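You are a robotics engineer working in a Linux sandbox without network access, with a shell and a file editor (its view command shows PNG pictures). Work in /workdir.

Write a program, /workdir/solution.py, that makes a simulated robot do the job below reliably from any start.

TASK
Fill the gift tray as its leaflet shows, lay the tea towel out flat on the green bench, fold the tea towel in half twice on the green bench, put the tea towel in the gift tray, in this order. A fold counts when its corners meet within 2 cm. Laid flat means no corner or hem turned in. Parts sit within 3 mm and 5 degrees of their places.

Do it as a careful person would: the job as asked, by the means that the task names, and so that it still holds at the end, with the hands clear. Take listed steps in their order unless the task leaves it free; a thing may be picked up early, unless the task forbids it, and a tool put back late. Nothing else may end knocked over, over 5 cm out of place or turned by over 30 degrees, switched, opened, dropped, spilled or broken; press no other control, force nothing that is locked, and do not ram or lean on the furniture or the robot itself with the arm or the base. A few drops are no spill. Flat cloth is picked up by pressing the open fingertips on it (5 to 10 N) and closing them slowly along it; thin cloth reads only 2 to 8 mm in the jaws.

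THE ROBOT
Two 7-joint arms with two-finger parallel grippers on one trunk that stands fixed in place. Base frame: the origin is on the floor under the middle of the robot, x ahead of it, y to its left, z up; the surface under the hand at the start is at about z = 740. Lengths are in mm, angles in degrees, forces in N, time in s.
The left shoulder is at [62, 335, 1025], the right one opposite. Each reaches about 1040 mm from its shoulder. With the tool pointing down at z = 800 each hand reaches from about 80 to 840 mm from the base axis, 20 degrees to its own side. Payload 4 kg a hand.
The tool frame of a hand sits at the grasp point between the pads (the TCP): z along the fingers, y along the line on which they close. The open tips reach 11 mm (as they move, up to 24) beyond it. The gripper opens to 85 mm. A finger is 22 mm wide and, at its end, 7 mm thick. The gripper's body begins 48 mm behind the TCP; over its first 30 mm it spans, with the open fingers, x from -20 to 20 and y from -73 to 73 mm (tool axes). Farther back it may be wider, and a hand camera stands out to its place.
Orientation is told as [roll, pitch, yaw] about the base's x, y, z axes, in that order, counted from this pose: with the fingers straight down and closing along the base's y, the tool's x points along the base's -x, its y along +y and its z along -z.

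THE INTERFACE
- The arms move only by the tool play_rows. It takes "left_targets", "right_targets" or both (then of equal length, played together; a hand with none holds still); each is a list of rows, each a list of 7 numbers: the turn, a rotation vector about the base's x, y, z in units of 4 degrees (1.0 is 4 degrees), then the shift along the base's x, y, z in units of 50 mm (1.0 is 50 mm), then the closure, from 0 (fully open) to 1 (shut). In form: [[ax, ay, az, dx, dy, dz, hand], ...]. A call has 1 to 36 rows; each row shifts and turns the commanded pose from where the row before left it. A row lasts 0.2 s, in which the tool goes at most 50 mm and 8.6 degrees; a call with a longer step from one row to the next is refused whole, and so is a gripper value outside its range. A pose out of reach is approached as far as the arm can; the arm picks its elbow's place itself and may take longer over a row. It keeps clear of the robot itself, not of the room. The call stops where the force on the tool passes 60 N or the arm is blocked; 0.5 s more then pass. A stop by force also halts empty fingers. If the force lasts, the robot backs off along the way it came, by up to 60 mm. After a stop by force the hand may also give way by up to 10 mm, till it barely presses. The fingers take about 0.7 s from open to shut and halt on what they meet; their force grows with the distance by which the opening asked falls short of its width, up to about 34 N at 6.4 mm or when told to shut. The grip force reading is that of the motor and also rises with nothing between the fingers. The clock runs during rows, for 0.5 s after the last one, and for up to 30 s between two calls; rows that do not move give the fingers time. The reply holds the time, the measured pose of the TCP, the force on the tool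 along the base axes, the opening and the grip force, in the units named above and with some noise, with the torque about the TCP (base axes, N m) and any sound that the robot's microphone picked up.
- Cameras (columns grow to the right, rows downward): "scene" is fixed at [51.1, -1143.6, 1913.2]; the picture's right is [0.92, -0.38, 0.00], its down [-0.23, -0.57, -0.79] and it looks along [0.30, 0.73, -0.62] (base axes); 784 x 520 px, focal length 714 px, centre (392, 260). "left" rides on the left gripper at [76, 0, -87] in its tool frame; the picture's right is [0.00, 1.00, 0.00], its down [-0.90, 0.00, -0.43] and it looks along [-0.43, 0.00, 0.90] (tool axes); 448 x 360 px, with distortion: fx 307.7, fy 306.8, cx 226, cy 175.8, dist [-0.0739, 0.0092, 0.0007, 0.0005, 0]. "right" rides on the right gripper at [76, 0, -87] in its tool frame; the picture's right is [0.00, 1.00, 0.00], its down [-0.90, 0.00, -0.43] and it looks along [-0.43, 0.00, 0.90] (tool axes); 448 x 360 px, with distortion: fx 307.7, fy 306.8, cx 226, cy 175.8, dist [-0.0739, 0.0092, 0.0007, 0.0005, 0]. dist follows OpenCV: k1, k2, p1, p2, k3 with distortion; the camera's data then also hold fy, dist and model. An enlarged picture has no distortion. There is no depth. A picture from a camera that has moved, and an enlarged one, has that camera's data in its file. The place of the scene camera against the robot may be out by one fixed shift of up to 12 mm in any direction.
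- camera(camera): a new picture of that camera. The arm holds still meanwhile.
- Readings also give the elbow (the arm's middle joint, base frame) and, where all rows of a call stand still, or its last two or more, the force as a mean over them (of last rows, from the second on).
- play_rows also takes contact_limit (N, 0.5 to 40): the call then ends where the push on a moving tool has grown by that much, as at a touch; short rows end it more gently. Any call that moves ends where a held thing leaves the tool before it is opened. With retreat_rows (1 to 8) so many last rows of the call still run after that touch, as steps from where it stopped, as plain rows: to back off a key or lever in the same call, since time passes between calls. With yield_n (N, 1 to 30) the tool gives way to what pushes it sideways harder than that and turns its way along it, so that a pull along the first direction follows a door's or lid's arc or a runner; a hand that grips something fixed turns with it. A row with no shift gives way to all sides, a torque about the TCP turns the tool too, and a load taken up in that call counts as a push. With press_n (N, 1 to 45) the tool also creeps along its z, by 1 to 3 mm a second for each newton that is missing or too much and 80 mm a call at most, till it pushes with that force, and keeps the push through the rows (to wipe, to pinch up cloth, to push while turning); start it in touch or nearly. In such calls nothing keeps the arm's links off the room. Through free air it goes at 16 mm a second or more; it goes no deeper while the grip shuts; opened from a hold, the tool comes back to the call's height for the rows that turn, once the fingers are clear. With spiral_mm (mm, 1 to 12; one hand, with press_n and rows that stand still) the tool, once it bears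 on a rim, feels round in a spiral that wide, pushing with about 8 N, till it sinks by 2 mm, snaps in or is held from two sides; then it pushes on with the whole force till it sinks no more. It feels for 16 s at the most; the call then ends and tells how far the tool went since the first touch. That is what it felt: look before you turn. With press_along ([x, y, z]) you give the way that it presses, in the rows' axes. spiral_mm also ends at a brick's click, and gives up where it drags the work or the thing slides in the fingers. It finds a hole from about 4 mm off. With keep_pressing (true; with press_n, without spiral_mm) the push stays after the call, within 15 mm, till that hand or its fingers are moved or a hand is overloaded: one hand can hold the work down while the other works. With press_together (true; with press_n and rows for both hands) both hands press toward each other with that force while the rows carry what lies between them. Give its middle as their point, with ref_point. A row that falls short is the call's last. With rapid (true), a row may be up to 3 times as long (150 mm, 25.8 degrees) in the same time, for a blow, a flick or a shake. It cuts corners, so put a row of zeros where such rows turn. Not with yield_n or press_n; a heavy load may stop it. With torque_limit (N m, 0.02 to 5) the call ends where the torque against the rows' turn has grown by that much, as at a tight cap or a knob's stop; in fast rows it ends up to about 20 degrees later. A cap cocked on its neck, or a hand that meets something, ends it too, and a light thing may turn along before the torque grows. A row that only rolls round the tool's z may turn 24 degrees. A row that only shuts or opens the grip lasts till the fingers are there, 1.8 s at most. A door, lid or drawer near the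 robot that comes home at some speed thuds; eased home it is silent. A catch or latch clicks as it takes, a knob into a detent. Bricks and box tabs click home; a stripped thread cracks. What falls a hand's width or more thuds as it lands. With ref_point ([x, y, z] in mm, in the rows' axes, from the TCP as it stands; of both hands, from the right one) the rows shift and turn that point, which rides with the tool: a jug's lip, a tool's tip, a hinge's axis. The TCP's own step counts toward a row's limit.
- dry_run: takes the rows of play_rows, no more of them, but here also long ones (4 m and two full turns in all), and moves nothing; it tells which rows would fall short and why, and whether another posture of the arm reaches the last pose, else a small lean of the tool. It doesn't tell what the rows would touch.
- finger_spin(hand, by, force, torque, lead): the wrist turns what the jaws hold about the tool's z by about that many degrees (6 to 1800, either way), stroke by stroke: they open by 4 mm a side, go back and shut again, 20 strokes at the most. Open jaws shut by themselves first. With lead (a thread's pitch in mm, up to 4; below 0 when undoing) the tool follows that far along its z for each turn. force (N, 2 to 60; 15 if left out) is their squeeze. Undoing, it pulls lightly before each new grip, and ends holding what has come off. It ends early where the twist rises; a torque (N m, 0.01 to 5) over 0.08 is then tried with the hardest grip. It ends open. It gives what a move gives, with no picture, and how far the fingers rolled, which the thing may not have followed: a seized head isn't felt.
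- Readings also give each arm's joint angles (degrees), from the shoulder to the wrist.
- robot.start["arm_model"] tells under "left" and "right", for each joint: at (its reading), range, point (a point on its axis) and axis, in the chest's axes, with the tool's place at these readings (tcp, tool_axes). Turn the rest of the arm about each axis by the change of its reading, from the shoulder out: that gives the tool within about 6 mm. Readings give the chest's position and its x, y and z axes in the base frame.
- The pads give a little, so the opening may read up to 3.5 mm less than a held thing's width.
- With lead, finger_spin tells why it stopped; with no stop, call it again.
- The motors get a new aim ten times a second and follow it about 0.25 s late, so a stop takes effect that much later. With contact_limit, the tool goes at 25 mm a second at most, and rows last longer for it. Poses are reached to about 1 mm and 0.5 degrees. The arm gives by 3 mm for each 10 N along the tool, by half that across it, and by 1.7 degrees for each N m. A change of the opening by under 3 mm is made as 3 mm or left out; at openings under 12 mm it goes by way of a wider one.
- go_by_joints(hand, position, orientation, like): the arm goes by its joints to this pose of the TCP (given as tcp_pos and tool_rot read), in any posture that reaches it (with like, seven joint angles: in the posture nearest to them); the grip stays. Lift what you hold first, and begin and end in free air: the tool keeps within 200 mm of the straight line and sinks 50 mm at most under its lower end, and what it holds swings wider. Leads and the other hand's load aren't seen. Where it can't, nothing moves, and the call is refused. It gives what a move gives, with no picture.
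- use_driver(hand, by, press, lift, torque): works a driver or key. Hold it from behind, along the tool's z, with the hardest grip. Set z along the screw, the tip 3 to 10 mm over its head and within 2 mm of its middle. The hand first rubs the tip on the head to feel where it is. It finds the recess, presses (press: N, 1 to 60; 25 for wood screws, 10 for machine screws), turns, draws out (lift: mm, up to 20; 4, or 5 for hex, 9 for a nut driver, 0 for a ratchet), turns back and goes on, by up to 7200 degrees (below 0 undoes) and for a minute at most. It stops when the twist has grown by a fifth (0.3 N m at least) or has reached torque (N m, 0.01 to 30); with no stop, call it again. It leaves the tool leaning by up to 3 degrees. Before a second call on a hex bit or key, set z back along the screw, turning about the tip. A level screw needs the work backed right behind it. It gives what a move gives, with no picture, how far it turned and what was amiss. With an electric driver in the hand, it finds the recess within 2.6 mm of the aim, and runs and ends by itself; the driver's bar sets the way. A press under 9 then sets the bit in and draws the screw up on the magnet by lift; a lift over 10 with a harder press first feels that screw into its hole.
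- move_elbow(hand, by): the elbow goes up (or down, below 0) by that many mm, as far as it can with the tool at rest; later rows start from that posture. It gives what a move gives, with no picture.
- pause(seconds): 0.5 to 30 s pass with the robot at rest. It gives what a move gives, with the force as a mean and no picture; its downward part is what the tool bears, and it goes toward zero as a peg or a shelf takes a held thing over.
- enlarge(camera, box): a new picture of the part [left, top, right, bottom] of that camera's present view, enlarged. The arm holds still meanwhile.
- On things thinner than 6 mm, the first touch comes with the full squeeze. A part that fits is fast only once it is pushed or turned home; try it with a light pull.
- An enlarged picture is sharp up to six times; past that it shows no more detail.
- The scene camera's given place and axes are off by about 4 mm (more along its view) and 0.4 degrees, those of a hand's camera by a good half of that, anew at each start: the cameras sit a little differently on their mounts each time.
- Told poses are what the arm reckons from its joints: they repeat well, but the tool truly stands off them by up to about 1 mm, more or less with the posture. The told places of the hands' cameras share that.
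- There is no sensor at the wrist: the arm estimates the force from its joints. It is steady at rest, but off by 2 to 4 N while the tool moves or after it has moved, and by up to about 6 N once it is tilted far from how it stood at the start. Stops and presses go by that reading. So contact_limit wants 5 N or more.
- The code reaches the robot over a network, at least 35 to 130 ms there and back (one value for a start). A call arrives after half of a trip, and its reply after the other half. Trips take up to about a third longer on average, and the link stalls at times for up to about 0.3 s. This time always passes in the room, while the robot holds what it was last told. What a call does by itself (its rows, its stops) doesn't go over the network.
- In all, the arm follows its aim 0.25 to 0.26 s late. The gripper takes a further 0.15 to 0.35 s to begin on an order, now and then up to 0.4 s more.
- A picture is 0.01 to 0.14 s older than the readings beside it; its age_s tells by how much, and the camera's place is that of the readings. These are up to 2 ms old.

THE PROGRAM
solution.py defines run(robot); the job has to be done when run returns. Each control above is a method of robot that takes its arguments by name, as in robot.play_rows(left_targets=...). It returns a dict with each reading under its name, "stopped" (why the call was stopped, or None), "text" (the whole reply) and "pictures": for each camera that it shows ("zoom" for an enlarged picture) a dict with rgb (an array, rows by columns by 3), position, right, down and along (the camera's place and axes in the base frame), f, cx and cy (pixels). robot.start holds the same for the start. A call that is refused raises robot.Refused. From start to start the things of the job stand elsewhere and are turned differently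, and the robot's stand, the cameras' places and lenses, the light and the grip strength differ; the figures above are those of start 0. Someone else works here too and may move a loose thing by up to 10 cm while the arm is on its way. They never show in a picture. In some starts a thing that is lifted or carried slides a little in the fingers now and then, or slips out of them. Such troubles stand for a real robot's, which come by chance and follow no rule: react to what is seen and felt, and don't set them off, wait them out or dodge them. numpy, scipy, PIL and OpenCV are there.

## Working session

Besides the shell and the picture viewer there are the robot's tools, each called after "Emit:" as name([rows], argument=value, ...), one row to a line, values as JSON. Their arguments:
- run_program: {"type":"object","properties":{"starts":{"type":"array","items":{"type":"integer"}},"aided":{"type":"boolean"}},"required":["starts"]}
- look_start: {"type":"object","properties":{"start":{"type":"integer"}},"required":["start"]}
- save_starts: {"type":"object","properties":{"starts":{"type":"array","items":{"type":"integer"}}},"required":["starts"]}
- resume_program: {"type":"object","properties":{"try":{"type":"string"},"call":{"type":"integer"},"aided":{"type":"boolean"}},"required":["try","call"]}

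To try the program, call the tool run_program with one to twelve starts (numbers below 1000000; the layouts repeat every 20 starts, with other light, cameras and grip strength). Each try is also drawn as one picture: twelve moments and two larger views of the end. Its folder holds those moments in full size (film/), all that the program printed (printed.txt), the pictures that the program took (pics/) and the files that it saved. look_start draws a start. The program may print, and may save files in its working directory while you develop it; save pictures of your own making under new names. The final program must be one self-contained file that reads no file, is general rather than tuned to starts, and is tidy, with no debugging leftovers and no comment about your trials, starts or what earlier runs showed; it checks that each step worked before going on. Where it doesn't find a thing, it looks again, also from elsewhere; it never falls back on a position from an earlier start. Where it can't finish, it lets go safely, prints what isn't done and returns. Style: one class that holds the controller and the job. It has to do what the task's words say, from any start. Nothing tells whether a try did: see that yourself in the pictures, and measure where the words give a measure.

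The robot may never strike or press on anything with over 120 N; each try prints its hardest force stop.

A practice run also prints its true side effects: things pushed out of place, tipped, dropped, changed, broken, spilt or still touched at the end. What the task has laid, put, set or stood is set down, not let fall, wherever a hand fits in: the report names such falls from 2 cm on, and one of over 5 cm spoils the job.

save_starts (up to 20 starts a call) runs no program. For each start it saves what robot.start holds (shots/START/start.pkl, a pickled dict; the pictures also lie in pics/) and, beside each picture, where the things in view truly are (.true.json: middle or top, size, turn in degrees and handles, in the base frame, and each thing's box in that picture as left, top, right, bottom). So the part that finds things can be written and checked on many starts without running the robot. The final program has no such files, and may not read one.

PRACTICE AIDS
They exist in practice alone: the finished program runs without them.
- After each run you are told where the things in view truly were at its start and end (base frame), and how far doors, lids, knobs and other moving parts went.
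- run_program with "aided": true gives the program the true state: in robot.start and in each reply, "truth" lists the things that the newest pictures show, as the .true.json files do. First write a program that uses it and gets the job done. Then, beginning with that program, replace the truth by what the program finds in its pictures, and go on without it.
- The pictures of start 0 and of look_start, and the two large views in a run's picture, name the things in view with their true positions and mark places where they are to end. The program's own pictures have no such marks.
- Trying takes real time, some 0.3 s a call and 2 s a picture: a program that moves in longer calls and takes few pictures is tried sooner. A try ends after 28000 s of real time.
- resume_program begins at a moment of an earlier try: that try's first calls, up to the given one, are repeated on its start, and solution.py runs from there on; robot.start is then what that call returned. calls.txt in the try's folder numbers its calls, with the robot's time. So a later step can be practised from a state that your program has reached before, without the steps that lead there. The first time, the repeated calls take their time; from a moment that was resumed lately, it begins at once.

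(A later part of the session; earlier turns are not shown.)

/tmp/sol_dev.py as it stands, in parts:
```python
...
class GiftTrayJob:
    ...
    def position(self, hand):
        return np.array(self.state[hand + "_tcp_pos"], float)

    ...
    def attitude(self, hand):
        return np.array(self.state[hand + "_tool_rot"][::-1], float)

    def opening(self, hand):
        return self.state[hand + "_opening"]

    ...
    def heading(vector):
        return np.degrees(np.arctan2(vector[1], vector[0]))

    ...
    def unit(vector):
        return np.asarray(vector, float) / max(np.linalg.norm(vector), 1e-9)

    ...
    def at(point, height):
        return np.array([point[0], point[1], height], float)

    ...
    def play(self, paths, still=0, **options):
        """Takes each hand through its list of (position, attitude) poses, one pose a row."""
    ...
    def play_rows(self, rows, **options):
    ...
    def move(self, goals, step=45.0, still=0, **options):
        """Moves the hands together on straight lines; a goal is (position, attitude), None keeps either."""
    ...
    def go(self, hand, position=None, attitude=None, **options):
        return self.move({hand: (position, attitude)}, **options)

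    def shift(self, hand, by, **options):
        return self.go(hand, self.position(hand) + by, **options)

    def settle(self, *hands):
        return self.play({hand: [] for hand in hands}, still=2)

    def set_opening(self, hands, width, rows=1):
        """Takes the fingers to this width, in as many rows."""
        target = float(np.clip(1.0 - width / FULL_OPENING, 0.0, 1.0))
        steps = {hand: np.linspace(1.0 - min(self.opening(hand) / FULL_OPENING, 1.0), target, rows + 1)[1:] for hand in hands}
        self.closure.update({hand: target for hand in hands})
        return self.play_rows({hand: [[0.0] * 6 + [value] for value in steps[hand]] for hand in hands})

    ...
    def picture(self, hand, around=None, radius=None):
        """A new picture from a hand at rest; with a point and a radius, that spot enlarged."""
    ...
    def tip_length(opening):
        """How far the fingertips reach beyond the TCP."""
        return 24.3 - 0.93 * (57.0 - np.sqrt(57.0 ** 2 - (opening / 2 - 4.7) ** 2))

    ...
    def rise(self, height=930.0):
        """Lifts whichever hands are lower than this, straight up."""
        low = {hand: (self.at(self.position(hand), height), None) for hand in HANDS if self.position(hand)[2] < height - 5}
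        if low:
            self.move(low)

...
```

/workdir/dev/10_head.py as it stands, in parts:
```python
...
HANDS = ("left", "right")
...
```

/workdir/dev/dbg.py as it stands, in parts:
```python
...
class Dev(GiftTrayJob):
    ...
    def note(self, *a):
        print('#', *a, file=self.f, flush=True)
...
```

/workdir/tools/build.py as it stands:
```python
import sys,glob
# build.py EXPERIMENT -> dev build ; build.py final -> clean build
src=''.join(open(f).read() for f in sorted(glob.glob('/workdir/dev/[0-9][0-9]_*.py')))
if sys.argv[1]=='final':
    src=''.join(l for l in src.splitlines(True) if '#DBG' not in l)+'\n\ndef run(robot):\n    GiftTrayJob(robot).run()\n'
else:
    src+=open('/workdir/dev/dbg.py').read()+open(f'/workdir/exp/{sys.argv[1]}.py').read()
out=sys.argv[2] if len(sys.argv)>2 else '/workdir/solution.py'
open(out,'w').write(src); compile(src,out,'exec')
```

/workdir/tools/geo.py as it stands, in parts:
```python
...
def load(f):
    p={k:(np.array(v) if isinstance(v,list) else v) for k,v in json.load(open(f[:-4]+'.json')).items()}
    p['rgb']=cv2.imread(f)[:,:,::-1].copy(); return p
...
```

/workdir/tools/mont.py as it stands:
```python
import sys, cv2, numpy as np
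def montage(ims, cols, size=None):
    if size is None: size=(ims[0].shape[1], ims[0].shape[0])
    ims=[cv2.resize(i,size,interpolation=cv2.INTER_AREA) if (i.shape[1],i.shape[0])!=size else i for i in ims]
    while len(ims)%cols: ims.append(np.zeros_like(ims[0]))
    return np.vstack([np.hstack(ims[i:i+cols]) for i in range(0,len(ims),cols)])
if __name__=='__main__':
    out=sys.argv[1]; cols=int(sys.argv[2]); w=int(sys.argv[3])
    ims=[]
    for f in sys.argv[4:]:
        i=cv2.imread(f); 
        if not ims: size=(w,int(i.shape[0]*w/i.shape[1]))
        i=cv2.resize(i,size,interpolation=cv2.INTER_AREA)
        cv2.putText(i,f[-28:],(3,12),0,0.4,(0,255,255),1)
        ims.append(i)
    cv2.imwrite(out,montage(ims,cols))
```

```bash
cd /workdir; python3 tools/lg.py 012:7 "." 50 all | grep -e TRUE -e press -e '#' -e STOP -e reach | cut -c1-200; python3 tools/mont.py view/a.png 4 400 runs/012_start7/*.jpg
```

```text
001 # TRUE towel [[301, 139, 744], [516, 23, 742], [304, -322, 742], [465, -200, 747]] 0.56 763.0
[4 t270] {contact_limit: 6} R p[446.4 -195.7 763.6] a[-103 0 0] F[0.0 -0.4 0.7] o43.2 g0.3 STOP r 9 (right hand): touch
[5 t276] {press_n: 7} R p[446.0 -195.0 765.4] a[-104 0 0] F[-0.1 1.1 6.3] o1.9 g24.8
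002 # TRUE towel [[301, 139, 745], [521, 32, 742], [319, -323, 741], [447, -192, 751]] 0.53 765.0
003 # TRUE towel [[561, 99, 1044], [619, -93, 882], [496, -309, 850], [560, -257, 1055]] 0.22 1069.0
004 # TRUE towel [[561, 106, 1044], [620, -94, 893], [487, -307, 856], [560, -265, 1056]] 0.22 1070.0
005 006 # TRUE towel [[294, 105, 753], [450, -101, 743], [443, -341, 742], [290, -265, 758]] 0.43 772.0
007 # TRUE towel [[283, 122, 760], [450, -102, 743], [442, -342, 742], [324, -284, 743]] 0.44 769.0
# FLAT 20
[23 t300] {contact_limit: 6} L p[292.4 98.8 763.9] a[46 0 0] F[2.4 2.1 1.6] o41.5 g0.4 STOP r 9 (left hand): touch
[24 t303] {contact_limit: 6} R p[329.2 -274.6 765.5] a[-134 0 0] F[-0.2 0.7 1.7] o41.5 g0.5 STOP r 9 (right hand): touch
[25 t312] {press_n: 7} L p[294.2 95.8 766] a[46 0 0] F[3.1 -4.1 7.4] o2.9 g8.8 R p[329.5 -273.3 767] a[-135 0 0] F[-2.6 3.9 7.1] o4.0 g8.0
008 009 # TRUE towel [[292, 115, 741], [457, -82, 743], [437, -348, 741], [323, -281, 745]] 0.41 763.0
010 011 # TRUE towel [[443, -87, 744], [487, -101, 743], [507, -382, 741], [428, -330, 751]] 0.33 786.0
012 # TRUE towel [[443, -82, 756], [488, -101, 743], [507, -382, 742], [448, -338, 745]] 0.34 787.0
# real time 240
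```

View /workdir/view/a.png

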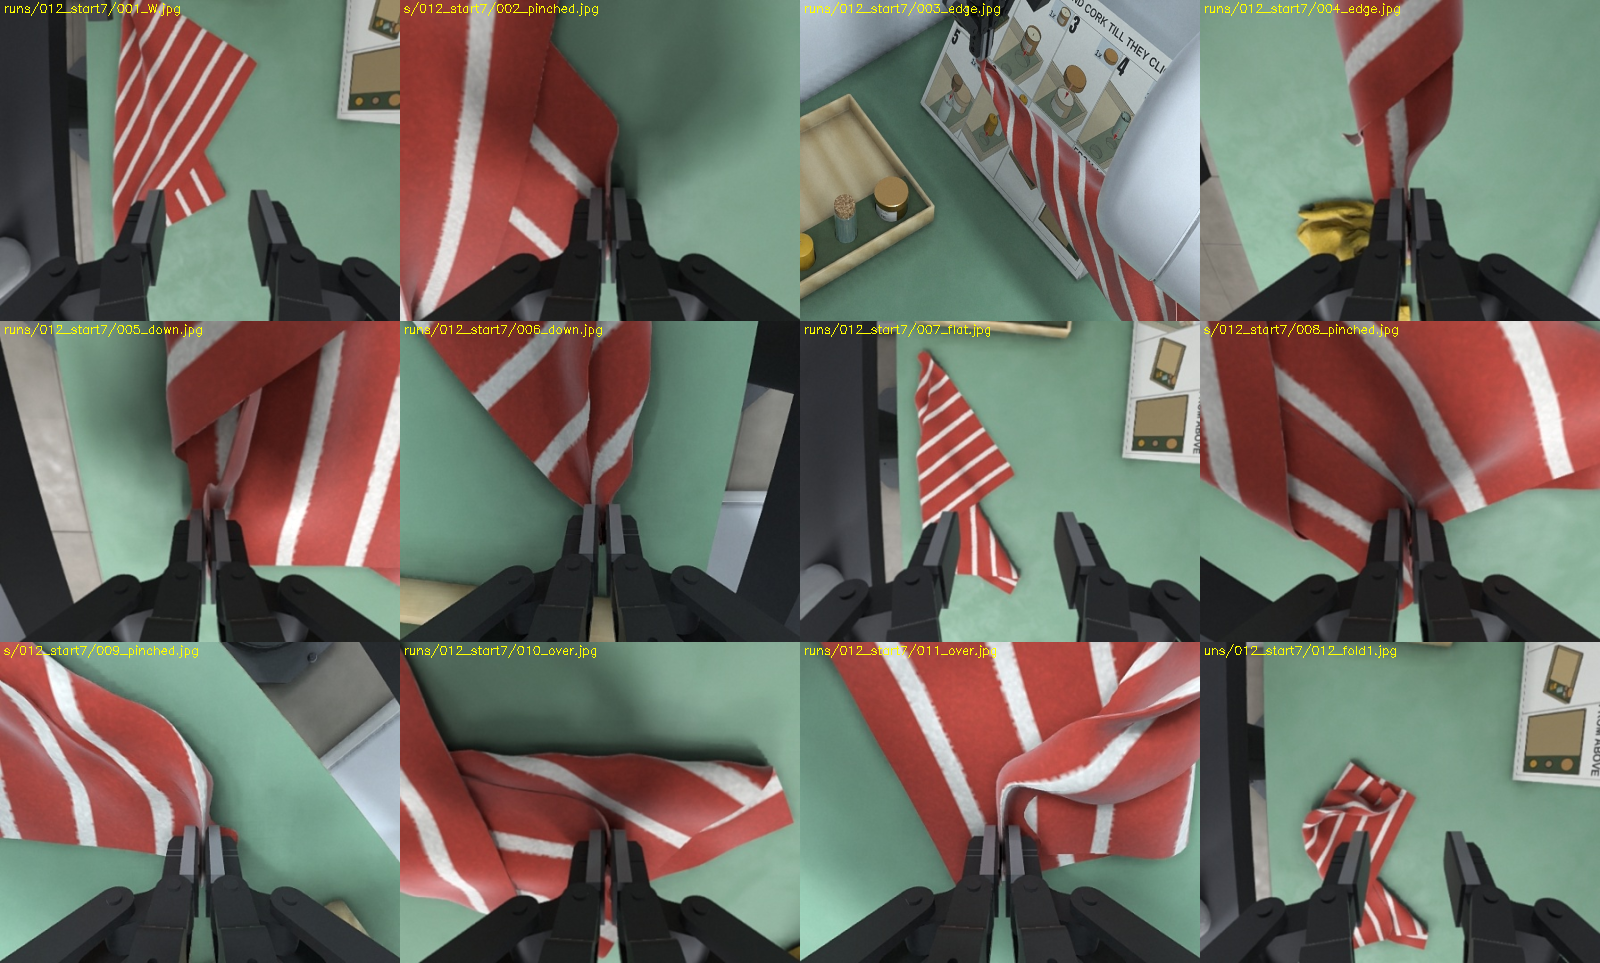

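```bash
cd /workdir && cat > exp/c4.py <<'E'
def experiment(j):
    j.resume()
    j.set_opening(['left'],40)
    j.rise(900)
    j.move({'left':((430,200,1100),(90,0,0))},still=2)
    c=j.snap('W',('right',))
    A,B,C,D=c[:,:2]
    u=j.unit(j.unit(A-B)+j.unit(C-B)); v=j.unit(j.unit(B-C)+j.unit(D-C))
    j.xpinch({'left':(B+16*u,j.heading(u)-90),'right':(C+16*v,j.heading(v)-90)})
    j.snap('pinched',('right','left'))
    j.move({'left':(j.at(j.position('left'),900),None),'right':(j.at(j.position('right'),900),None)})
    j.move({'left':((560,100,1070),(135,0,0)),'right':((560,-260,1070),(-135,0,0))},still=2)
    j.move({'left':((560,108,1070),(135,0,0)),'right':((560,-268,1070),(-135,0,0))},still=2)
    j.snap('edge',('scene',),(300,60,700,330))
    j.note('EDGE',j.n)
    j.move({'left':((560,108,1020),None),'right':((560,-268,1020),None)},step=25)
    j.move({'left':((330,108,790),None),'right':((330,-268,790),None)},step=20)
    j.move({'left':((290,108,772),None),'right':((290,-268,772),None)},step=20)
    j.snap('down',('right','left'))
    j.set_opening(HANDS,45)
    j.rise(900)
    j.move({'left':((430,200,1100),(90,0,0)),'right':((430,-100,1150),(-90,20,0))},still=2)
    c=j.snap('flat',('right',))
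    j.note('FLAT',j.n)
    B,A,D,C=c[:,:2]
    f=j.unit(B+C-A-D); e=j.unit(A-D); y=j.heading(f)
    j.xpinch({'left':(A+10*f-16*e,y+90),'right':(D+10*f+16*e,y-90)})
    j.snap('pinched',('right','left'))
    j.note('PINCHED',j.n)
    w=np.linalg.norm(B-A); path={'left':[],'right':[]}
    for t in np.linspace(0,1,19)[1:]:
        for h,P,Q in (('left',A+10*f-16*e,B-8*f-16*e),('right',D+10*f+16*e,C-8*f+16*e)):
            s=(1-np.cos(np.pi*t))/2
            path[h].append((j.at(P+(Q-P)*s,768+6*t+0.36*w*np.sin(np.pi*t)),j.attitude(h)))
    j.play(path,still=1)
    j.snap('over',('right','left'))
    j.set_opening(HANDS,36)
    j.rise(900)
    j.move({'left':((430,200,1100),(90,0,0)),'right':((470,-100,1100),(-90,20,0))},still=2)
    c=j.snap('fold1',('right',))
E
python3 tools/build.py c4; cat > tools/last.sh <<'E'
#!/bin/bash
# last.sh [cols] : compact log + montage of the newest run
cd /workdir; d=$(ls -dt runs/*/ | head -1); echo $d $(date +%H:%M) calls $(wc -l < $d/calls.txt)
python3 tools/lg.py $d/log.txt "." 200 all | grep -e TRUE -e press_n -e '#' -e reach -e 'left the' -e leant | grep -v '# travel' | cut -c1-190
python3 tools/mont.py view/a.png ${1:-4} ${2:-400} $d/*.jpg
E
chmod +x tools/last.sh
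```

```text
(no output)
```

Emit:
resume_program(try="runs/011_start7", call=204, aided=true)

```text
start 7: the program ran to its end; ended at 332 s after 38 calls; force stops 0; side effects: none; picture: runs/013_start7/film.png
truly, at the start (base frame, mm): gift tray middle [419.0, 304.0, 755.0], turned -96.0 degrees; candle tin middle [538.0, 96.0, 761.0], turned -69.0 degrees; match jar middle [608.0, 135.0, 769.0], turned -74.0 degrees; beeswax votive middle [452.0, 69.0, 765.0], turned 117.0 degrees; tin lid middle [286.0, 15.0, 746.0], turned -87.0 degrees; jar cork middle [370.0, 39.0, 751.0], turned 32.0 degrees; tea towel middle [380.0, -123.0, 761.0], its own corners [[476.0, -21.0, 751.0], [485.0, -76.0, 746.0], [312.0, -248.0, 741.0], [407.0, -42.0, 762.0]], 21% lying open; green bench top [588.0, -244.0, 740.0], turned -90.0 degrees; gift tray top [422.0, 342.0, 744.0], turned -96.0 degrees; gift tray leaflet middle [761.0, 136.0, 873.0], turned -94.0 degrees
truly, at the end (base frame, mm): gift tray middle [418.0, 309.0, 755.0], turned -95.0 degrees; candle tin middle [492.0, 207.0, 769.0], turned -68.0 degrees; match jar middle [406.0, 213.0, 777.0], turned -74.0 degrees; beeswax votive middle [326.0, 221.0, 773.0], turned 118.0 degrees; tin lid middle [492.0, 207.0, 787.0], turned -86.0 degrees; jar cork middle [406.0, 213.0, 808.0], turned 33.0 degrees; tea towel middle [486.0, -33.0, 748.0], its own corners [[456.0, 160.0, 741.0], [462.0, 147.0, 785.0], [601.0, -239.0, 749.0], [565.0, -227.0, 741.0]], 39% lying open; gift tray top [421.0, 347.0, 744.0], turned -95.0 degrees; gift tray leaflet middle [761.0, 136.0, 873.0], turned -94.0 degrees
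```

```bash
/workdir/tools/last.sh
```

```text
runs/013_start7/ 17:43 calls 242
001 # TRUE towel [[277, 162, 764], [516, 22, 742], [307, -322, 741], [465, -200, 747]] 0.59 764.0
[9 t288] {press_n: 7} L p[501.2 16.3 765.6] a[104 0 0] F[1.0 -0.3 6.1] o2.9 g11.1 R p[318.8 -310.4 764.9] a[-42 0 0] F[-2.4 0.0 7.4] o1.6 g24.8
002 003 # TRUE towel [[293, 171, 763], [502, 17, 743], [318, -310, 740], [466, -200, 747]] 0.59 764.0
004 # TRUE towel [[477, 143, 806], [560, 109, 1047], [561, -268, 1046], [596, -257, 770]] 0.17 1056.0
# EDGE 15
005 006 # TRUE towel [[486, 156, 741], [290, 109, 750], [290, -268, 747], [582, -247, 749]] 0.82 771.0
007 # TRUE towel [[486, 156, 741], [295, 123, 746], [293, -271, 751], [582, -247, 749]] 0.82 771.0
# FLAT 24
[29 t320] {press_n: 7} L p[306.0 107.5 766.4] a[97 0 0] F[4.1 -0.3 7.3] o4.0 g24.9 R p[303.3 -252.5 766.4] a[-83 0 0] F[-0.3 1.2 6.9] o10.8 g24.9
008 009 # TRUE towel [[483, 152, 742], [302, 132, 758], [308, -272, 759], [570, -240, 749]] 0.81 776.0
# PINCHED 31
010 011 # TRUE towel [[471, 159, 741], [475, 161, 766], [577, -256, 752], [570, -229, 740]] 0.33 773.0
012 # TRUE towel [[456, 160, 741], [462, 147, 785], [601, -239, 749], [565, -227, 741]] 0.39 785.0
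# real time 263
```

View /workdir/view/a.png

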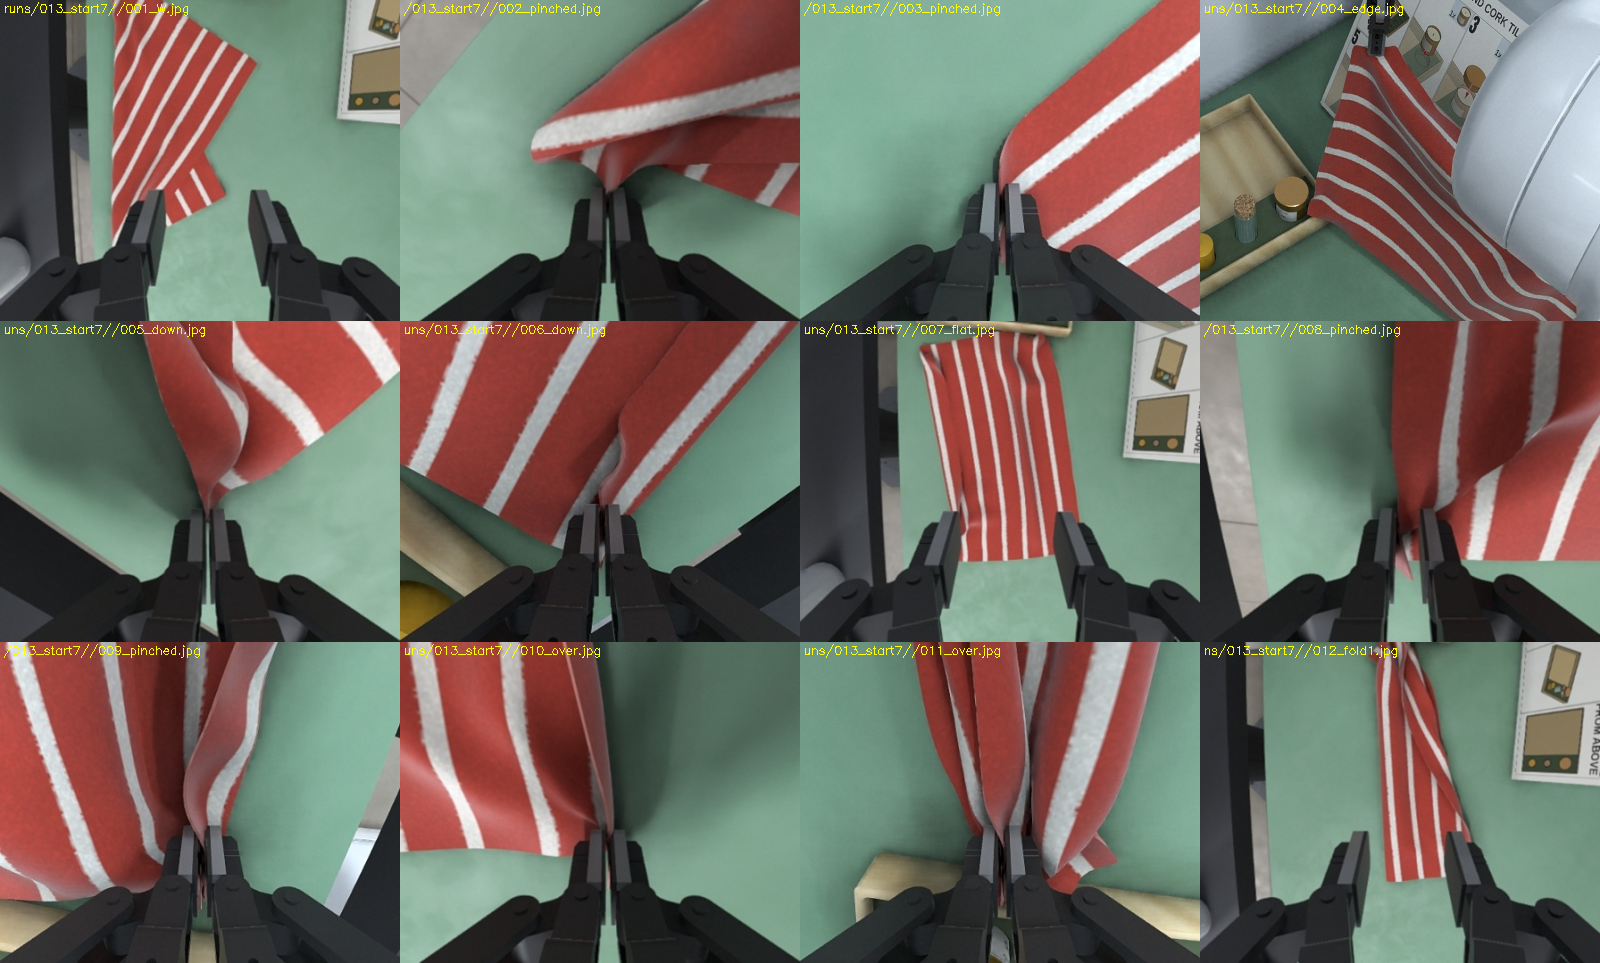

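```bash
cd /workdir && python3 - <<'E'
import json,glob,numpy as np
for s in range(20):
    T={}
    for f in glob.glob(f'shots/{s}/pics/*.true.json'):
        d=json.load(open(f)); d=d if isinstance(d,list) else d.get('things',d)
        for o in d: T[o['name']+('_top' if 'top' in o else '')]=o
    try:
        b=T['green bench_top']['top']; front=b[0]-350; t=T['gift tray']; a=np.radians(t['yaw'])
        ty=t['centre'][1]-140*(abs(np.cos(a))+abs(np.sin(a)))
        L=T.get('gift tray leaflet'); out=''
        if L:
            a=np.radians(L['yaw']); u=np.array([np.cos(a),np.sin(a)]); n=np.array([-u[1],u[0]]); n*=np.sign(n[0]); c=np.array(L['centre'][:2])
            out=f"leaflet c {c} right foot end {(c+210*u-75*n).round()} size {L.get('size')}"
        print(s,'front',front,'tray edge',round(ty),'shirts',b[1]-224,out if s<20 else '')
    except Exception as e: print(s,'?',e,list(T))
E
cat > exp/c5.py <<'E'
def experiment(j):
    j.resume()
    j.move({'left':((500,80,1080),(90,0,0)),'right':((500,-292,1080),(-90,0,0))},still=3)
    for k in range(6):
        j.shift('left',(0,5,0),still=3)
        j.note('F',j.position('left')[1]-j.position('right')[1],j.state['left_wrist_force'],j.state['right_wrist_force'])
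        if k%2: j.snap('edge',('scene',),(300,60,700,330))
    j.shift('left',(0,-8,0))
    d=j.position('left')[1]-j.position('right')[1]
    def to(x,z,tilt=0,**k): j.move({'left':((x,80,z),(90,0,0)),'right':((x,80-d,z),(-90,tilt,0))},**k)
    to(300,1090,-20); to(195,1090,-30,still=3); j.snap('front',('left',))
    to(195,960,-30,step=25); j.snap('front',('left',))
    to(330,830,-20,step=25); to(480,790,0,step=20); to(570,771,0,step=20)
    j.snap('down',('right','left'))
    j.set_opening(HANDS,45)
    j.move({h:(j.position(h)+(25,0,40),None) for h in HANDS}); j.rise(900)
    j.move({'left':((430,200,1100),(90,0,0)),'right':((430,-130,1150),(-90,12,0))},still=2)
    c=j.snap('flat',('right',))
E
python3 tools/build.py c5
```

```text
0 front 238.0 tray edge 228 shirts -418.0 leaflet c [773. 224.] right foot end [728.   6.] size [420.0, 193.0, 265.0]
1 front 288.0 tray edge 209 shirts -418.0 leaflet c [785. 253.] right foot end [706.  44.] size [420.0, 193.0, 265.0]
2 front 188.0 tray edge 188 shirts -468.0 leaflet c [732. 211.] right foot end [657.   1.] size [420.0, 193.0, 265.0]
3 front 288.0 tray edge 262 shirts -368.0 leaflet c [804. 318.] right foot end [718. 112.] size [420.0, 193.0, 265.0]
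4 front 238.0 tray edge 186 shirts -468.0 leaflet c [821. 108.] right foot end [ 742. -101.] size [420.0, 193.0, 265.0]
5 front 238.0 tray edge 199 shirts -468.0 leaflet c [778. 116.] right foot end [707. -95.] size [420.0, 193.0, 265.0]
6 front 238.0 tray edge 168 shirts -468.0 leaflet c [791. 151.] right foot end [677. -41.] size [420.0, 193.0, 265.0]
7 front 238.0 tray edge 150 shirts -468.0 leaflet c [761. 136.] right foot end [672. -68.] size [420.0, 193.0, 265.0]
8 front 238.0 tray edge 172 shirts -468.0 leaflet c [805. 118.] right foot end [ 760. -100.] size [420.0, 193.0, 265.0]
9 front 188.0 tray edge 197 shirts -418.0 leaflet c [701. 295.] right foot end [622.  86.] size [420.0, 193.0, 265.0]
10 front 238.0 tray edge 223 shirts -418.0 leaflet c [777. 240.] right foot end [717.  25.] size [420.0, 193.0, 265.0]
11 front 288.0 tray edge 166 shirts -468.0 
12 front 188.0 tray edge 238 shirts -418.0 leaflet c [759. 214.] right foot end [703.  -2.] size [420.0, 193.0, 265.0]
13 front 288.0 tray edge 174 shirts -468.0 leaflet c [851. 159.] right foot end [806. -59.] size [420.0, 193.0, 265.0]
14 front 238.0 tray edge 153 shirts -468.0 leaflet c [775. 168.] right foot end [734. -51.] size [420.0, 193.0, 265.0]
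15 front 238.0 tray edge 150 shirts -468.0 leaflet c [777. 209.] right foot end [755. -13.] size [420.0, 193.0, 265.0]
16 front 288.0 tray edge 228 shirts -418.0 leaflet c [828. 144.] right foot end [798. -77.] size [420.0, 193.0, 265.0]
17 front 288.0 tray edge 278 shirts -368.0 leaflet c [824. 302.] right foot end [749.  92.] size [420.0, 193.0, 265.0]
18 front 238.0 tray edge 223 shirts -418.0 leaflet c [790. 248.] right foot end [756.  28.] size [420.0, 193.0, 265.0]
19 front 238.0 tray edge 166 shirts -468.0 leaflet c [785.  79.] right foot end [ 671. -113.] size [420.0, 193.0, 265.0]
```

Emit:
resume_program(try="runs/013_start7", call=219, aided=true)

```text
start 7: the program ran to its end; ended at 324 s after 26 calls; force stops 0; side effects: none; picture: runs/014_start7/film.png
truly, at the start (base frame, mm): gift tray middle [419.0, 304.0, 755.0], turned -96.0 degrees; candle tin middle [538.0, 96.0, 761.0], turned -69.0 degrees; match jar middle [608.0, 135.0, 769.0], turned -74.0 degrees; beeswax votive middle [452.0, 69.0, 765.0], turned 117.0 degrees; tin lid middle [286.0, 15.0, 746.0], turned -87.0 degrees; jar cork middle [370.0, 39.0, 751.0], turned 32.0 degrees; tea towel middle [380.0, -123.0, 761.0], its own corners [[476.0, -21.0, 751.0], [485.0, -76.0, 746.0], [312.0, -248.0, 741.0], [407.0, -42.0, 762.0]], 21% lying open; green bench top [588.0, -244.0, 740.0], turned -90.0 degrees; gift tray top [422.0, 342.0, 744.0], turned -96.0 degrees; gift tray leaflet middle [761.0, 136.0, 873.0], turned -94.0 degrees
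truly, at the end (base frame, mm): gift tray middle [419.0, 304.0, 755.0], turned -96.0 degrees; candle tin middle [491.0, 201.0, 769.0], turned -69.0 degrees; match jar middle [406.0, 209.0, 777.0], turned -74.0 degrees; beeswax votive middle [325.0, 217.0, 773.0], turned 117.0 degrees; tin lid middle [491.0, 201.0, 787.0], turned -87.0 degrees; jar cork middle [406.0, 209.0, 808.0], turned 32.0 degrees; tea towel middle [442.0, -89.0, 741.0], its own corners [[317.0, 135.0, 752.0], [591.0, 100.0, 748.0], [577.0, -314.0, 751.0], [290.0, -297.0, 741.0]], 98% lying open; green bench top [588.0, -244.0, 740.0], turned -90.0 degrees; gift tray top [423.0, 342.0, 744.0], turned -96.0 degrees; gift tray leaflet middle [761.0, 136.0, 873.0], turned -94.0 degrees
```

```bash
/workdir/tools/last.sh
```

```text
runs/014_start7/ 17:50 calls 245
# F 376.8 [2.8, -0.5, -0.4] [-1.1, -1.7, 1.5]
# F 381.9 [2, -0.1, 0.4] [-1.1, -1.6, 1.5]
001 # TRUE towel [[461, 144, 810], [501, 90, 1056], [500, -292, 1056], [524, -271, 779]] 0.16 1065.0
# F 387.0 [1.9, -0.6, -0.4] [-1, -1.5, 1.5]
# F 391.9 [0.8, -1.8, 0.2] [-1.2, -1.6, 0.9]
002 # TRUE towel [[463, 150, 810], [501, 100, 1057], [500, -292, 1056], [522, -266, 779]] 0.13 1065.0
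# F 396.9 [2.8, 0.4, 0] [-1.2, -1.4, 0.8]
# F 401.5 [3.1, -0.8, -0.4] [-0.9, -1.5, 0.8]
003 # TRUE towel [[468, 154, 808], [501, 110, 1056], [500, -292, 1055], [521, -263, 779]] 0.11 1066.0
004 # TRUE towel [[168, 128, 818], [194, 79, 1067], [195, -326, 1070], [225, -287, 781]] 0.12 1076.0
005 # TRUE towel [[161, 128, 688], [196, 80, 936], [194, -326, 938], [208, -289, 648]] 0.11 945.0
006 007 # TRUE towel [[317, 135, 750], [571, 80, 748], [570, -313, 747], [290, -297, 741]] 0.96 759.0
008 # TRUE towel [[317, 135, 752], [591, 100, 748], [577, -314, 751], [290, -297, 741]] 0.98 754.0
# real time 123
```

View /workdir/view/a.png

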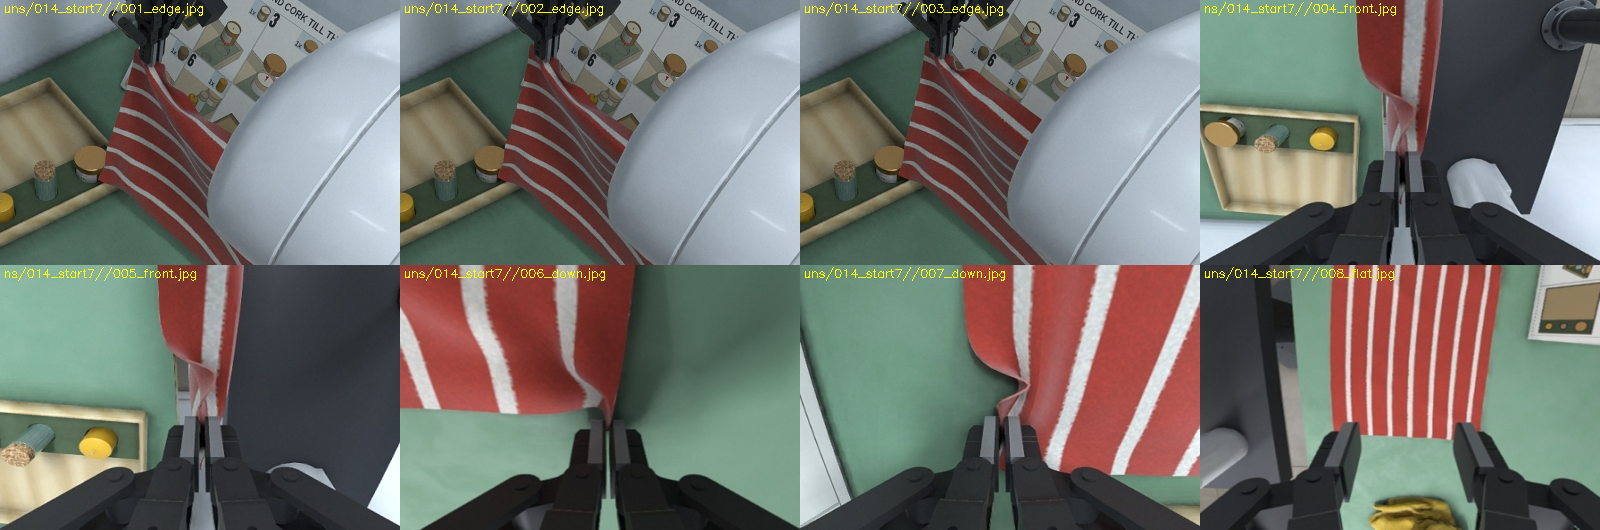

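```bash
cd /workdir && cat >> dev/dbg.py <<'E'
def _hpinch(self, goals, force=7, lean=0):
    """goals: hand -> (hem point, inward unit, yaw, width, inner, stay)"""
    for h, (p, u, y, w, i, stay) in goals.items(): self.closure[h] = 1 - w / 85
    pos = {h: p + (i - w / 2) * u for h, (p, u, y, w, i, stay) in goals.items()}
    self.move({h: (self.at(pos[h], max(830.0, self.position(h)[2])), (g[2], 0, 0)) for h, g in goals.items()})
    self.move({h: (self.at(pos[h], 790.0), (g[2], 0, 0)) for h, g in goals.items()}, still=1)
    self.move({h: (self.at(pos[h], 742.0 + self.tip_length(g[3])), (g[2], 0, 0)) for h, g in goals.items()}, step=12)
    self.play({h: [] for h in goals}, still=3, press_n=force)
    n = 8; rows = {}
    for h, (p, u, y, w, i, stay) in goals.items():
        ws = np.r_[np.linspace(w, 8, n), 0, 0, 0, 0]; d = -np.diff(np.r_[w, ws]) / 2 * stay
        rows[h] = [[0, 0, 0, *(a * u / 50), 0, 1 - b / 85] for a, b in zip(d, ws)]
        self.closure[h] = 1.0
    self.play_rows(rows, press_n=force)
Dev.hpinch = _hpinch
E
cat > exp/c6.py <<'E'
def experiment(j):
    j.resume()
    def look():
        j.picture('right'); return np.array(j.truth['tea towel']['own_corners'])
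    c=look()
    for vl,vr,far in (((40,30,0),(40,30,1),0),((30,22,1),(30,22,0),1),((36,40,1),(50,36,1),0)):
        A,B,C,D=c[:,:2]
        if far: A,B,C,D=B,A,D,C
        f=j.unit(B+C-A-D); e=j.unit(A-D); y=j.heading(f if not far else -f)
        j.hpinch({'left':(A-17*e,f,y+90,*vl),'right':(D+17*e,f,y-90,*vr)})
        j.move({h:(j.position(h)+(0,0,45)+j.at(25*f,0),None) for h in HANDS},still=2)
        j.snap('lift',('left','right')); c2=look()
        il,ir=(1,2) if far else (0,3)
        j.note('TRUE',vl,'L',j.opening('left'),c2[il]-j.position('left'),vr,'R',j.opening('right'),c2[ir]-j.position('right'),'moved',(c2-c)[[0,3] if far else [1,2],:2].ravel())
        j.move({h:(j.at(j.position(h)[:2]-45*f,770),None) for h in HANDS},step=20)
        j.set_opening(HANDS,36)
        j.move({h:(j.position(h)+(0,0,40)-j.at(20*f,0),None) for h in HANDS}); j.rise(860); j.settle(*HANDS)
        c=j.snap('after',('left','right'))
E
python3 tools/build.py c6
```

```text
(no output)
```

Emit:
resume_program(try="runs/014_start7", call=245, aided=true)

```text
start 7: the program ran to its end; ended at 372 s after 49 calls; force stops 0; side effects: none; picture: runs/015_start7/film.png
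truly, at the start (base frame, mm): gift tray middle [419.0, 304.0, 755.0], turned -96.0 degrees; candle tin middle [538.0, 96.0, 761.0], turned -69.0 degrees; match jar middle [608.0, 135.0, 769.0], turned -74.0 degrees; beeswax votive middle [452.0, 69.0, 765.0], turned 117.0 degrees; tin lid middle [286.0, 15.0, 746.0], turned -87.0 degrees; jar cork middle [370.0, 39.0, 751.0], turned 32.0 degrees; tea towel middle [380.0, -123.0, 761.0], its own corners [[476.0, -21.0, 751.0], [485.0, -76.0, 746.0], [312.0, -248.0, 741.0], [407.0, -42.0, 762.0]], 21% lying open; green bench top [588.0, -244.0, 740.0], turned -90.0 degrees; gift tray top [422.0, 342.0, 744.0], turned -96.0 degrees; gift tray leaflet middle [761.0, 136.0, 873.0], turned -94.0 degrees
truly, at the end (base frame, mm): gift tray middle [419.0, 304.0, 755.0], turned -96.0 degrees; candle tin middle [491.0, 201.0, 769.0], turned -69.0 degrees; match jar middle [406.0, 209.0, 777.0], turned -74.0 degrees; beeswax votive middle [325.0, 217.0, 773.0], turned 117.0 degrees; tin lid middle [491.0, 201.0, 787.0], turned -87.0 degrees; tea towel middle [441.0, -101.0, 741.0], its own corners [[301.0, 116.0, 741.0], [584.0, 106.0, 747.0], [586.0, -319.0, 741.0], [297.0, -315.0, 741.0]], 98% lying open; yellow t-shirt middle [472.0, -568.0, 775.0], its own corners (two of the hem, then the upper outer ends) [[392.0, -564.0, 743.0], [468.0, -546.0, 742.0], [490.0, -667.0, 741.0], [412.0, -496.0, 743.0]], the middle of its top edge [565.0, -621.0, 742.0], 17% lying open
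```

```bash
/workdir/tools/last.sh
```

```text
runs/015_start7/ 17:56 calls 294
[5 t330] {press_n: 7} L p[326.5 116.8 763.5] a[84 0 0] F[1.6 0.4 8.9] o41.2 g0.9 R p[300.4 -282.0 763.5] a[-96 0 0] F[-0.4 -1.0 6.8] o40.8 g0.8
[6 t333] {press_n: 7} L p[327.6 115.4 765.7] a[84 0 0] F[2.1 -1.4 7] o7.6 g21.2 R p[319.7 -283.4 765.5] a[-95 0 0] F[-3.8 0.4 7] o0.0 g9.7
[7 t334]  L p[350.1 114.1 806.2] a[84 0 0] F[2.0 -1.8 0.6] o1.9 g8.3 R p[344.6 -285.8 807.4] a[-95 0 0] F[-0.5 0.1 1.5] o0.0 g9.9 STOP r 3 (right hand): the held thing left the tool
001 002 # TRUE towel [[351, 121, 793], [583, 108, 748], [574, -312, 743], [281, -286, 741]] 0.94 798.0
# TRUE (40, 30, 0) L 1.9 [  0.9   6.9 -13.2] (40, 30, 1) R 0.0 [-63.6  -0.2 -66.4] moved [-8  8 -3  2.]
003 004 # TRUE towel [[309, 133, 756], [574, 113, 749], [574, -310, 743], [282, -287, 741]] 0.97 757.0
[21 t346] {press_n: 7} L p[567.3 96.8 765] a[85 0 0] F[0.2 1.3 7.8] o30.4 g0.6 R p[567.5 -291.8 764.9] a[-94 0 0] F[-1.3 -0.4 5.5] o30.4 g0.8
[22 t348] {press_n: 7} L p[553.8 96.7 765.7] a[85 0 0] F[3.0 -3.3 6.7] o6.5 g3.4 R p[567.8 -291.9 765.4] a[-94 0 0] F[-2.6 -1.0 7.4] o1.9 g15.6
005 006 # TRUE towel [[298, 128, 754], [527, 105, 795], [540, -305, 782], [302, -303, 741]] 0.85 796.0
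# TRUE (30, 22, 1) L 2.4 [  1.1   5.8 -11.9] (30, 22, 0) R 1.9 [ -1.7 -15.1 -23.5] moved [-11  -5  20 -16.]
007 008 # TRUE towel [[300, 118, 753], [587, 113, 747], [599, -308, 741], [314, -315, 741]] 0.99 753.0
[37 t362] {press_n: 7} L p[322.7 101.1 764.1] a[90 0 0] F[0.5 0.8 9.2] o36.4 g0.5 R p[323.1 -298.2 762.4] a[-90 0 0] F[-1.9 -0.8 6] o49.9 g0.8
[38 t365] {press_n: 7} L p[340.0 100.2 765.7] a[90 0 0] F[0.8 -0.7 7.8] o1.6 g20.5 R p[348.4 -297.6 765.7] a[-90 0 0] F[-2.9 1.2 7.1] o2.9 g16.8
009 010 # TRUE towel [[362, 110, 768], [597, 109, 746], [609, -313, 741], [373, -316, 784]] 0.9 800.0
# TRUE (36, 40, 1) L 1.6 [ -3.6   8.9 -39.7] (50, 36, 1) R 2.9 [ -0.5 -17.6 -25 ] moved [10 -4 10 -5.]
011 012 # TRUE towel [[301, 116, 741], [584, 106, 747], [586, -319, 741], [297, -315, 741]] 0.98 750.0
# real time 131
```

View /workdir/view/a.png

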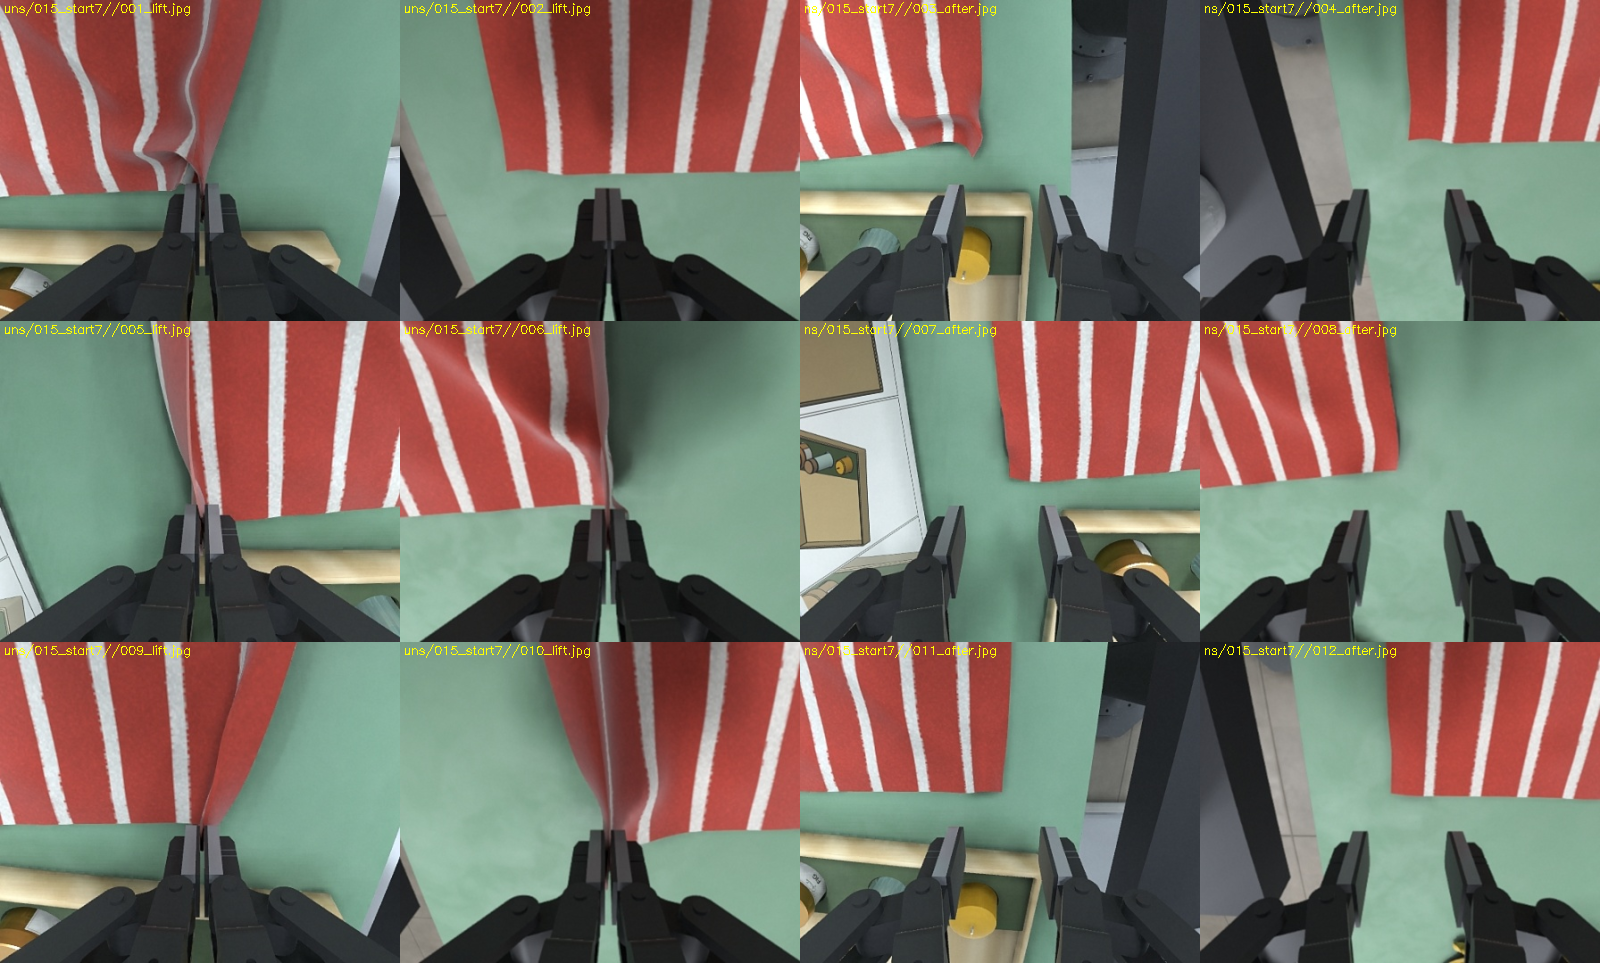

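```bash
cd /workdir && cat >> dev/dbg.py <<'E'
def _arc(self, ends, rise, low=772.0):
    path = {}
    for h, q in ends.items():
        p = self.position(h); a = self.attitude(h); path[h] = []
        for t in np.linspace(0, 1, 21)[1:]:
            s = (1 - np.cos(np.pi * t)) / 2
            path[h].append((self.at(p[:2] + (q - p[:2]) * s, p[2] + (low - p[2]) * t + rise * np.sin(np.pi * t)), a))
    self.play(path, still=1)
Dev.arc = _arc
E
cat > exp/c7.py <<'E'
def experiment(j):
    j.resume()
    def look():
        j.picture('right'); return np.array(j.truth['tea towel']['own_corners'])
    c=look()
    A,B,C,D=c[:,:2]
    f=j.unit(A+D-B-C); e=j.unit(A-D); y=j.heading(-f)
    j.hpinch({'left':(B-17*e,f,y+90,36,28,0),'right':(C+17*e,f,y-90,32,42,0)})
    c=j.snap('pinched',('left','right')); A,B,C,D=c[:,:2]
    j.arc({'left':A-17*e-14*f,'right':D+17*e-22*f},115)
    j.snap('over',('left','right'))
    j.set_opening(HANDS,36)
    j.move({h:(j.position(h)+(0,0,40)+j.at(10*f,0),None) for h in HANDS}); j.rise(900)
    j.move({'left':((430,250,1000),(90,0,0)),'right':((380,-130,1100),(-90,12,0))},still=2)
    c=j.snap('fold1',('right',)); A,B,C,D=c[:,:2]
    j.note('FOLD1',j.n)
    g=j.unit(A+B-C-D); s=np.array([g[1],-g[0]])
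    j.hpinch({'right':((C+D)/2+70*s,g,j.heading(g)-90,40,32,0)})
    c=j.snap('pinched',('right',)); A,B,C,D=c[:,:2]
    j.arc({'right':(A+B)/2+70*s-16*g},170,776)
    j.snap('over',('right',))
    j.set_opening(['right'],40)
    j.shift('right',j.at(10*g,40)); j.rise(900)
    j.move({'right':((380,-20,1000),(-90,20,0))},still=2)
    c=j.snap('fold2',('right',)); A,B,C,D=c[:,:2]
    j.note('FOLD2',j.n)
    j.go('right',(450,-330,1000),(-90,0,0))
    sp=(A+B+C+D)/4+70*s-208*g
    j.hpinch({'left':(sp,g,j.heading(g)+90,46,32,0)})
    j.snap('pinched',('left',))
    j.go('left',j.at(sp+120*g,1030),step=20,still=3)
    j.go('right',(380,-260,900),(-90,60,0),still=2)
    j.snap('hang',('right',))
E
python3 tools/build.py c7
```

```text
(no output)
```

Emit:
resume_program(try="runs/015_start7", call=294, aided=true)

```text
start 7: the program ran to its end; ended at 438 s after 39 calls; force stops 0; side effects: none; picture: runs/016_start7/film.png
truly, at the start (base frame, mm): gift tray middle [419.0, 304.0, 755.0], turned -96.0 degrees; candle tin middle [538.0, 96.0, 761.0], turned -69.0 degrees; match jar middle [608.0, 135.0, 769.0], turned -74.0 degrees; beeswax votive middle [452.0, 69.0, 765.0], turned 117.0 degrees; tin lid middle [286.0, 15.0, 746.0], turned -87.0 degrees; jar cork middle [370.0, 39.0, 751.0], turned 32.0 degrees; tea towel middle [380.0, -123.0, 761.0], its own corners [[476.0, -21.0, 751.0], [485.0, -76.0, 746.0], [312.0, -248.0, 741.0], [407.0, -42.0, 762.0]], 21% lying open; green bench top [588.0, -244.0, 740.0], turned -90.0 degrees; gift tray top [422.0, 342.0, 744.0], turned -96.0 degrees; gift tray leaflet middle [761.0, 136.0, 873.0], turned -94.0 degrees
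truly, at the end (base frame, mm): gift tray middle [419.0, 304.0, 755.0], turned -96.0 degrees; candle tin middle [491.0, 201.0, 769.0], turned -69.0 degrees; match jar middle [406.0, 209.0, 777.0], turned -74.0 degrees; beeswax votive middle [325.0, 217.0, 773.0], turned 117.0 degrees; tin lid middle [491.0, 201.0, 787.0], turned -87.0 degrees; jar cork middle [406.0, 209.0, 808.0], turned 32.0 degrees; tea towel middle [469.0, -6.0, 746.0], its own corners [[308.0, 93.0, 741.0], [598.0, 84.0, 747.0], [509.0, 92.0, 744.0], [529.0, -76.0, 765.0]], 44% lying open; green bench top [588.0, -244.0, 740.0], turned -90.0 degrees; gift tray top [423.0, 342.0, 744.0], turned -96.0 degrees; gift tray leaflet middle [761.0, 136.0, 873.0], turned -94.0 degrees
```

```bash
/workdir/tools/last.sh
```

```text
runs/016_start7/ 18:01 calls 333
[5 t378] {press_n: 7} L p[574.5 88.4 764.2] a[89 0 0] F[0.7 1.2 6.3] o36.8 g1.0 R p[561.1 -301.8 764.9] a[-91 0 0] F[-2.9 0.0 5.8] o31.9 g0.5
[6 t387] {press_n: 7} L p[575.3 88.1 765.5] a[88 0 0] F[1.5 0.0 7.5] o2.4 g11.6 R p[561.6 -301.9 765.6] a[-91 0 0] F[-0.8 -0.8 7.2] o0.0 g9.3
001 002 # TRUE towel [[306, 118, 741], [576, 96, 753], [581, -322, 744], [307, -318, 741]] 0.99 757.0
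[9 t388]  L p[565.5 89.2 801.9] a[88 0 0] F[2.7 0.1 -2] o2.4 g11.7 R p[552.8 -302.4 802.7] a[-91 0 0] F[-1.0 -1.2 1] o0.0 g8.8 STOP r 3 (right hand): the held thing left the tool
003 004 # TRUE towel [[304, 117, 741], [566, 97, 790], [595, -314, 741], [307, -318, 741]] 0.98 792.0
005 # TRUE towel [[304, 117, 741], [592, 111, 748], [595, -314, 741], [307, -318, 741]] 1.0 750.0
# FOLD1 16
[20 t402] {press_n: 7} R p[521.8 -303.6 763.7] a[0 0 0] F[-2.0 0.6 6.4] o40.4 g0.7
[21 t406] {press_n: 7} R p[522.0 -303.0 765.3] a[1 0 0] F[-1.1 -0.4 7.7] o2.4 g25.1
006 # TRUE towel [[308, 96, 741], [598, 85, 747], [573, -323, 779], [330, -339, 741]] 0.94 779.0
007 # TRUE towel [[308, 93, 741], [598, 85, 747], [506, 89, 743], [526, -66, 771]] 0.43 784.0
008 # TRUE towel [[308, 93, 741], [598, 84, 747], [509, 92, 744], [529, -76, 765]] 0.44 789.0
# FOLD2 29
[31 t424]  L p[552.9 -137.4 1000] a[178 0 0] F[1.4 0.1 1.2] o46.4 g0.1 left hand out of reach, approached as far as the arm can: row 12 (row 12: joint 4 at its end (1 is at the shoulder); sh
[34 t428] {press_n: 7} L p[557.5 -150.3 761.2] a[-179 0 0] F[-0.1 2.1 7.9] o46.8 g0.8
[35 t431] {press_n: 7} L p[559.0 -151.2 763.9] a[-180 0 0] F[3.9 0.5 6.3] o0.0 g20.2
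009 # TRUE towel [[308, 93, 741], [598, 84, 747], [509, 92, 744], [529, -76, 765]] 0.44 789.0
010 # TRUE towel [[308, 93, 741], [598, 84, 747], [509, 92, 744], [529, -76, 765]] 0.44 789.0
# real time 117
```

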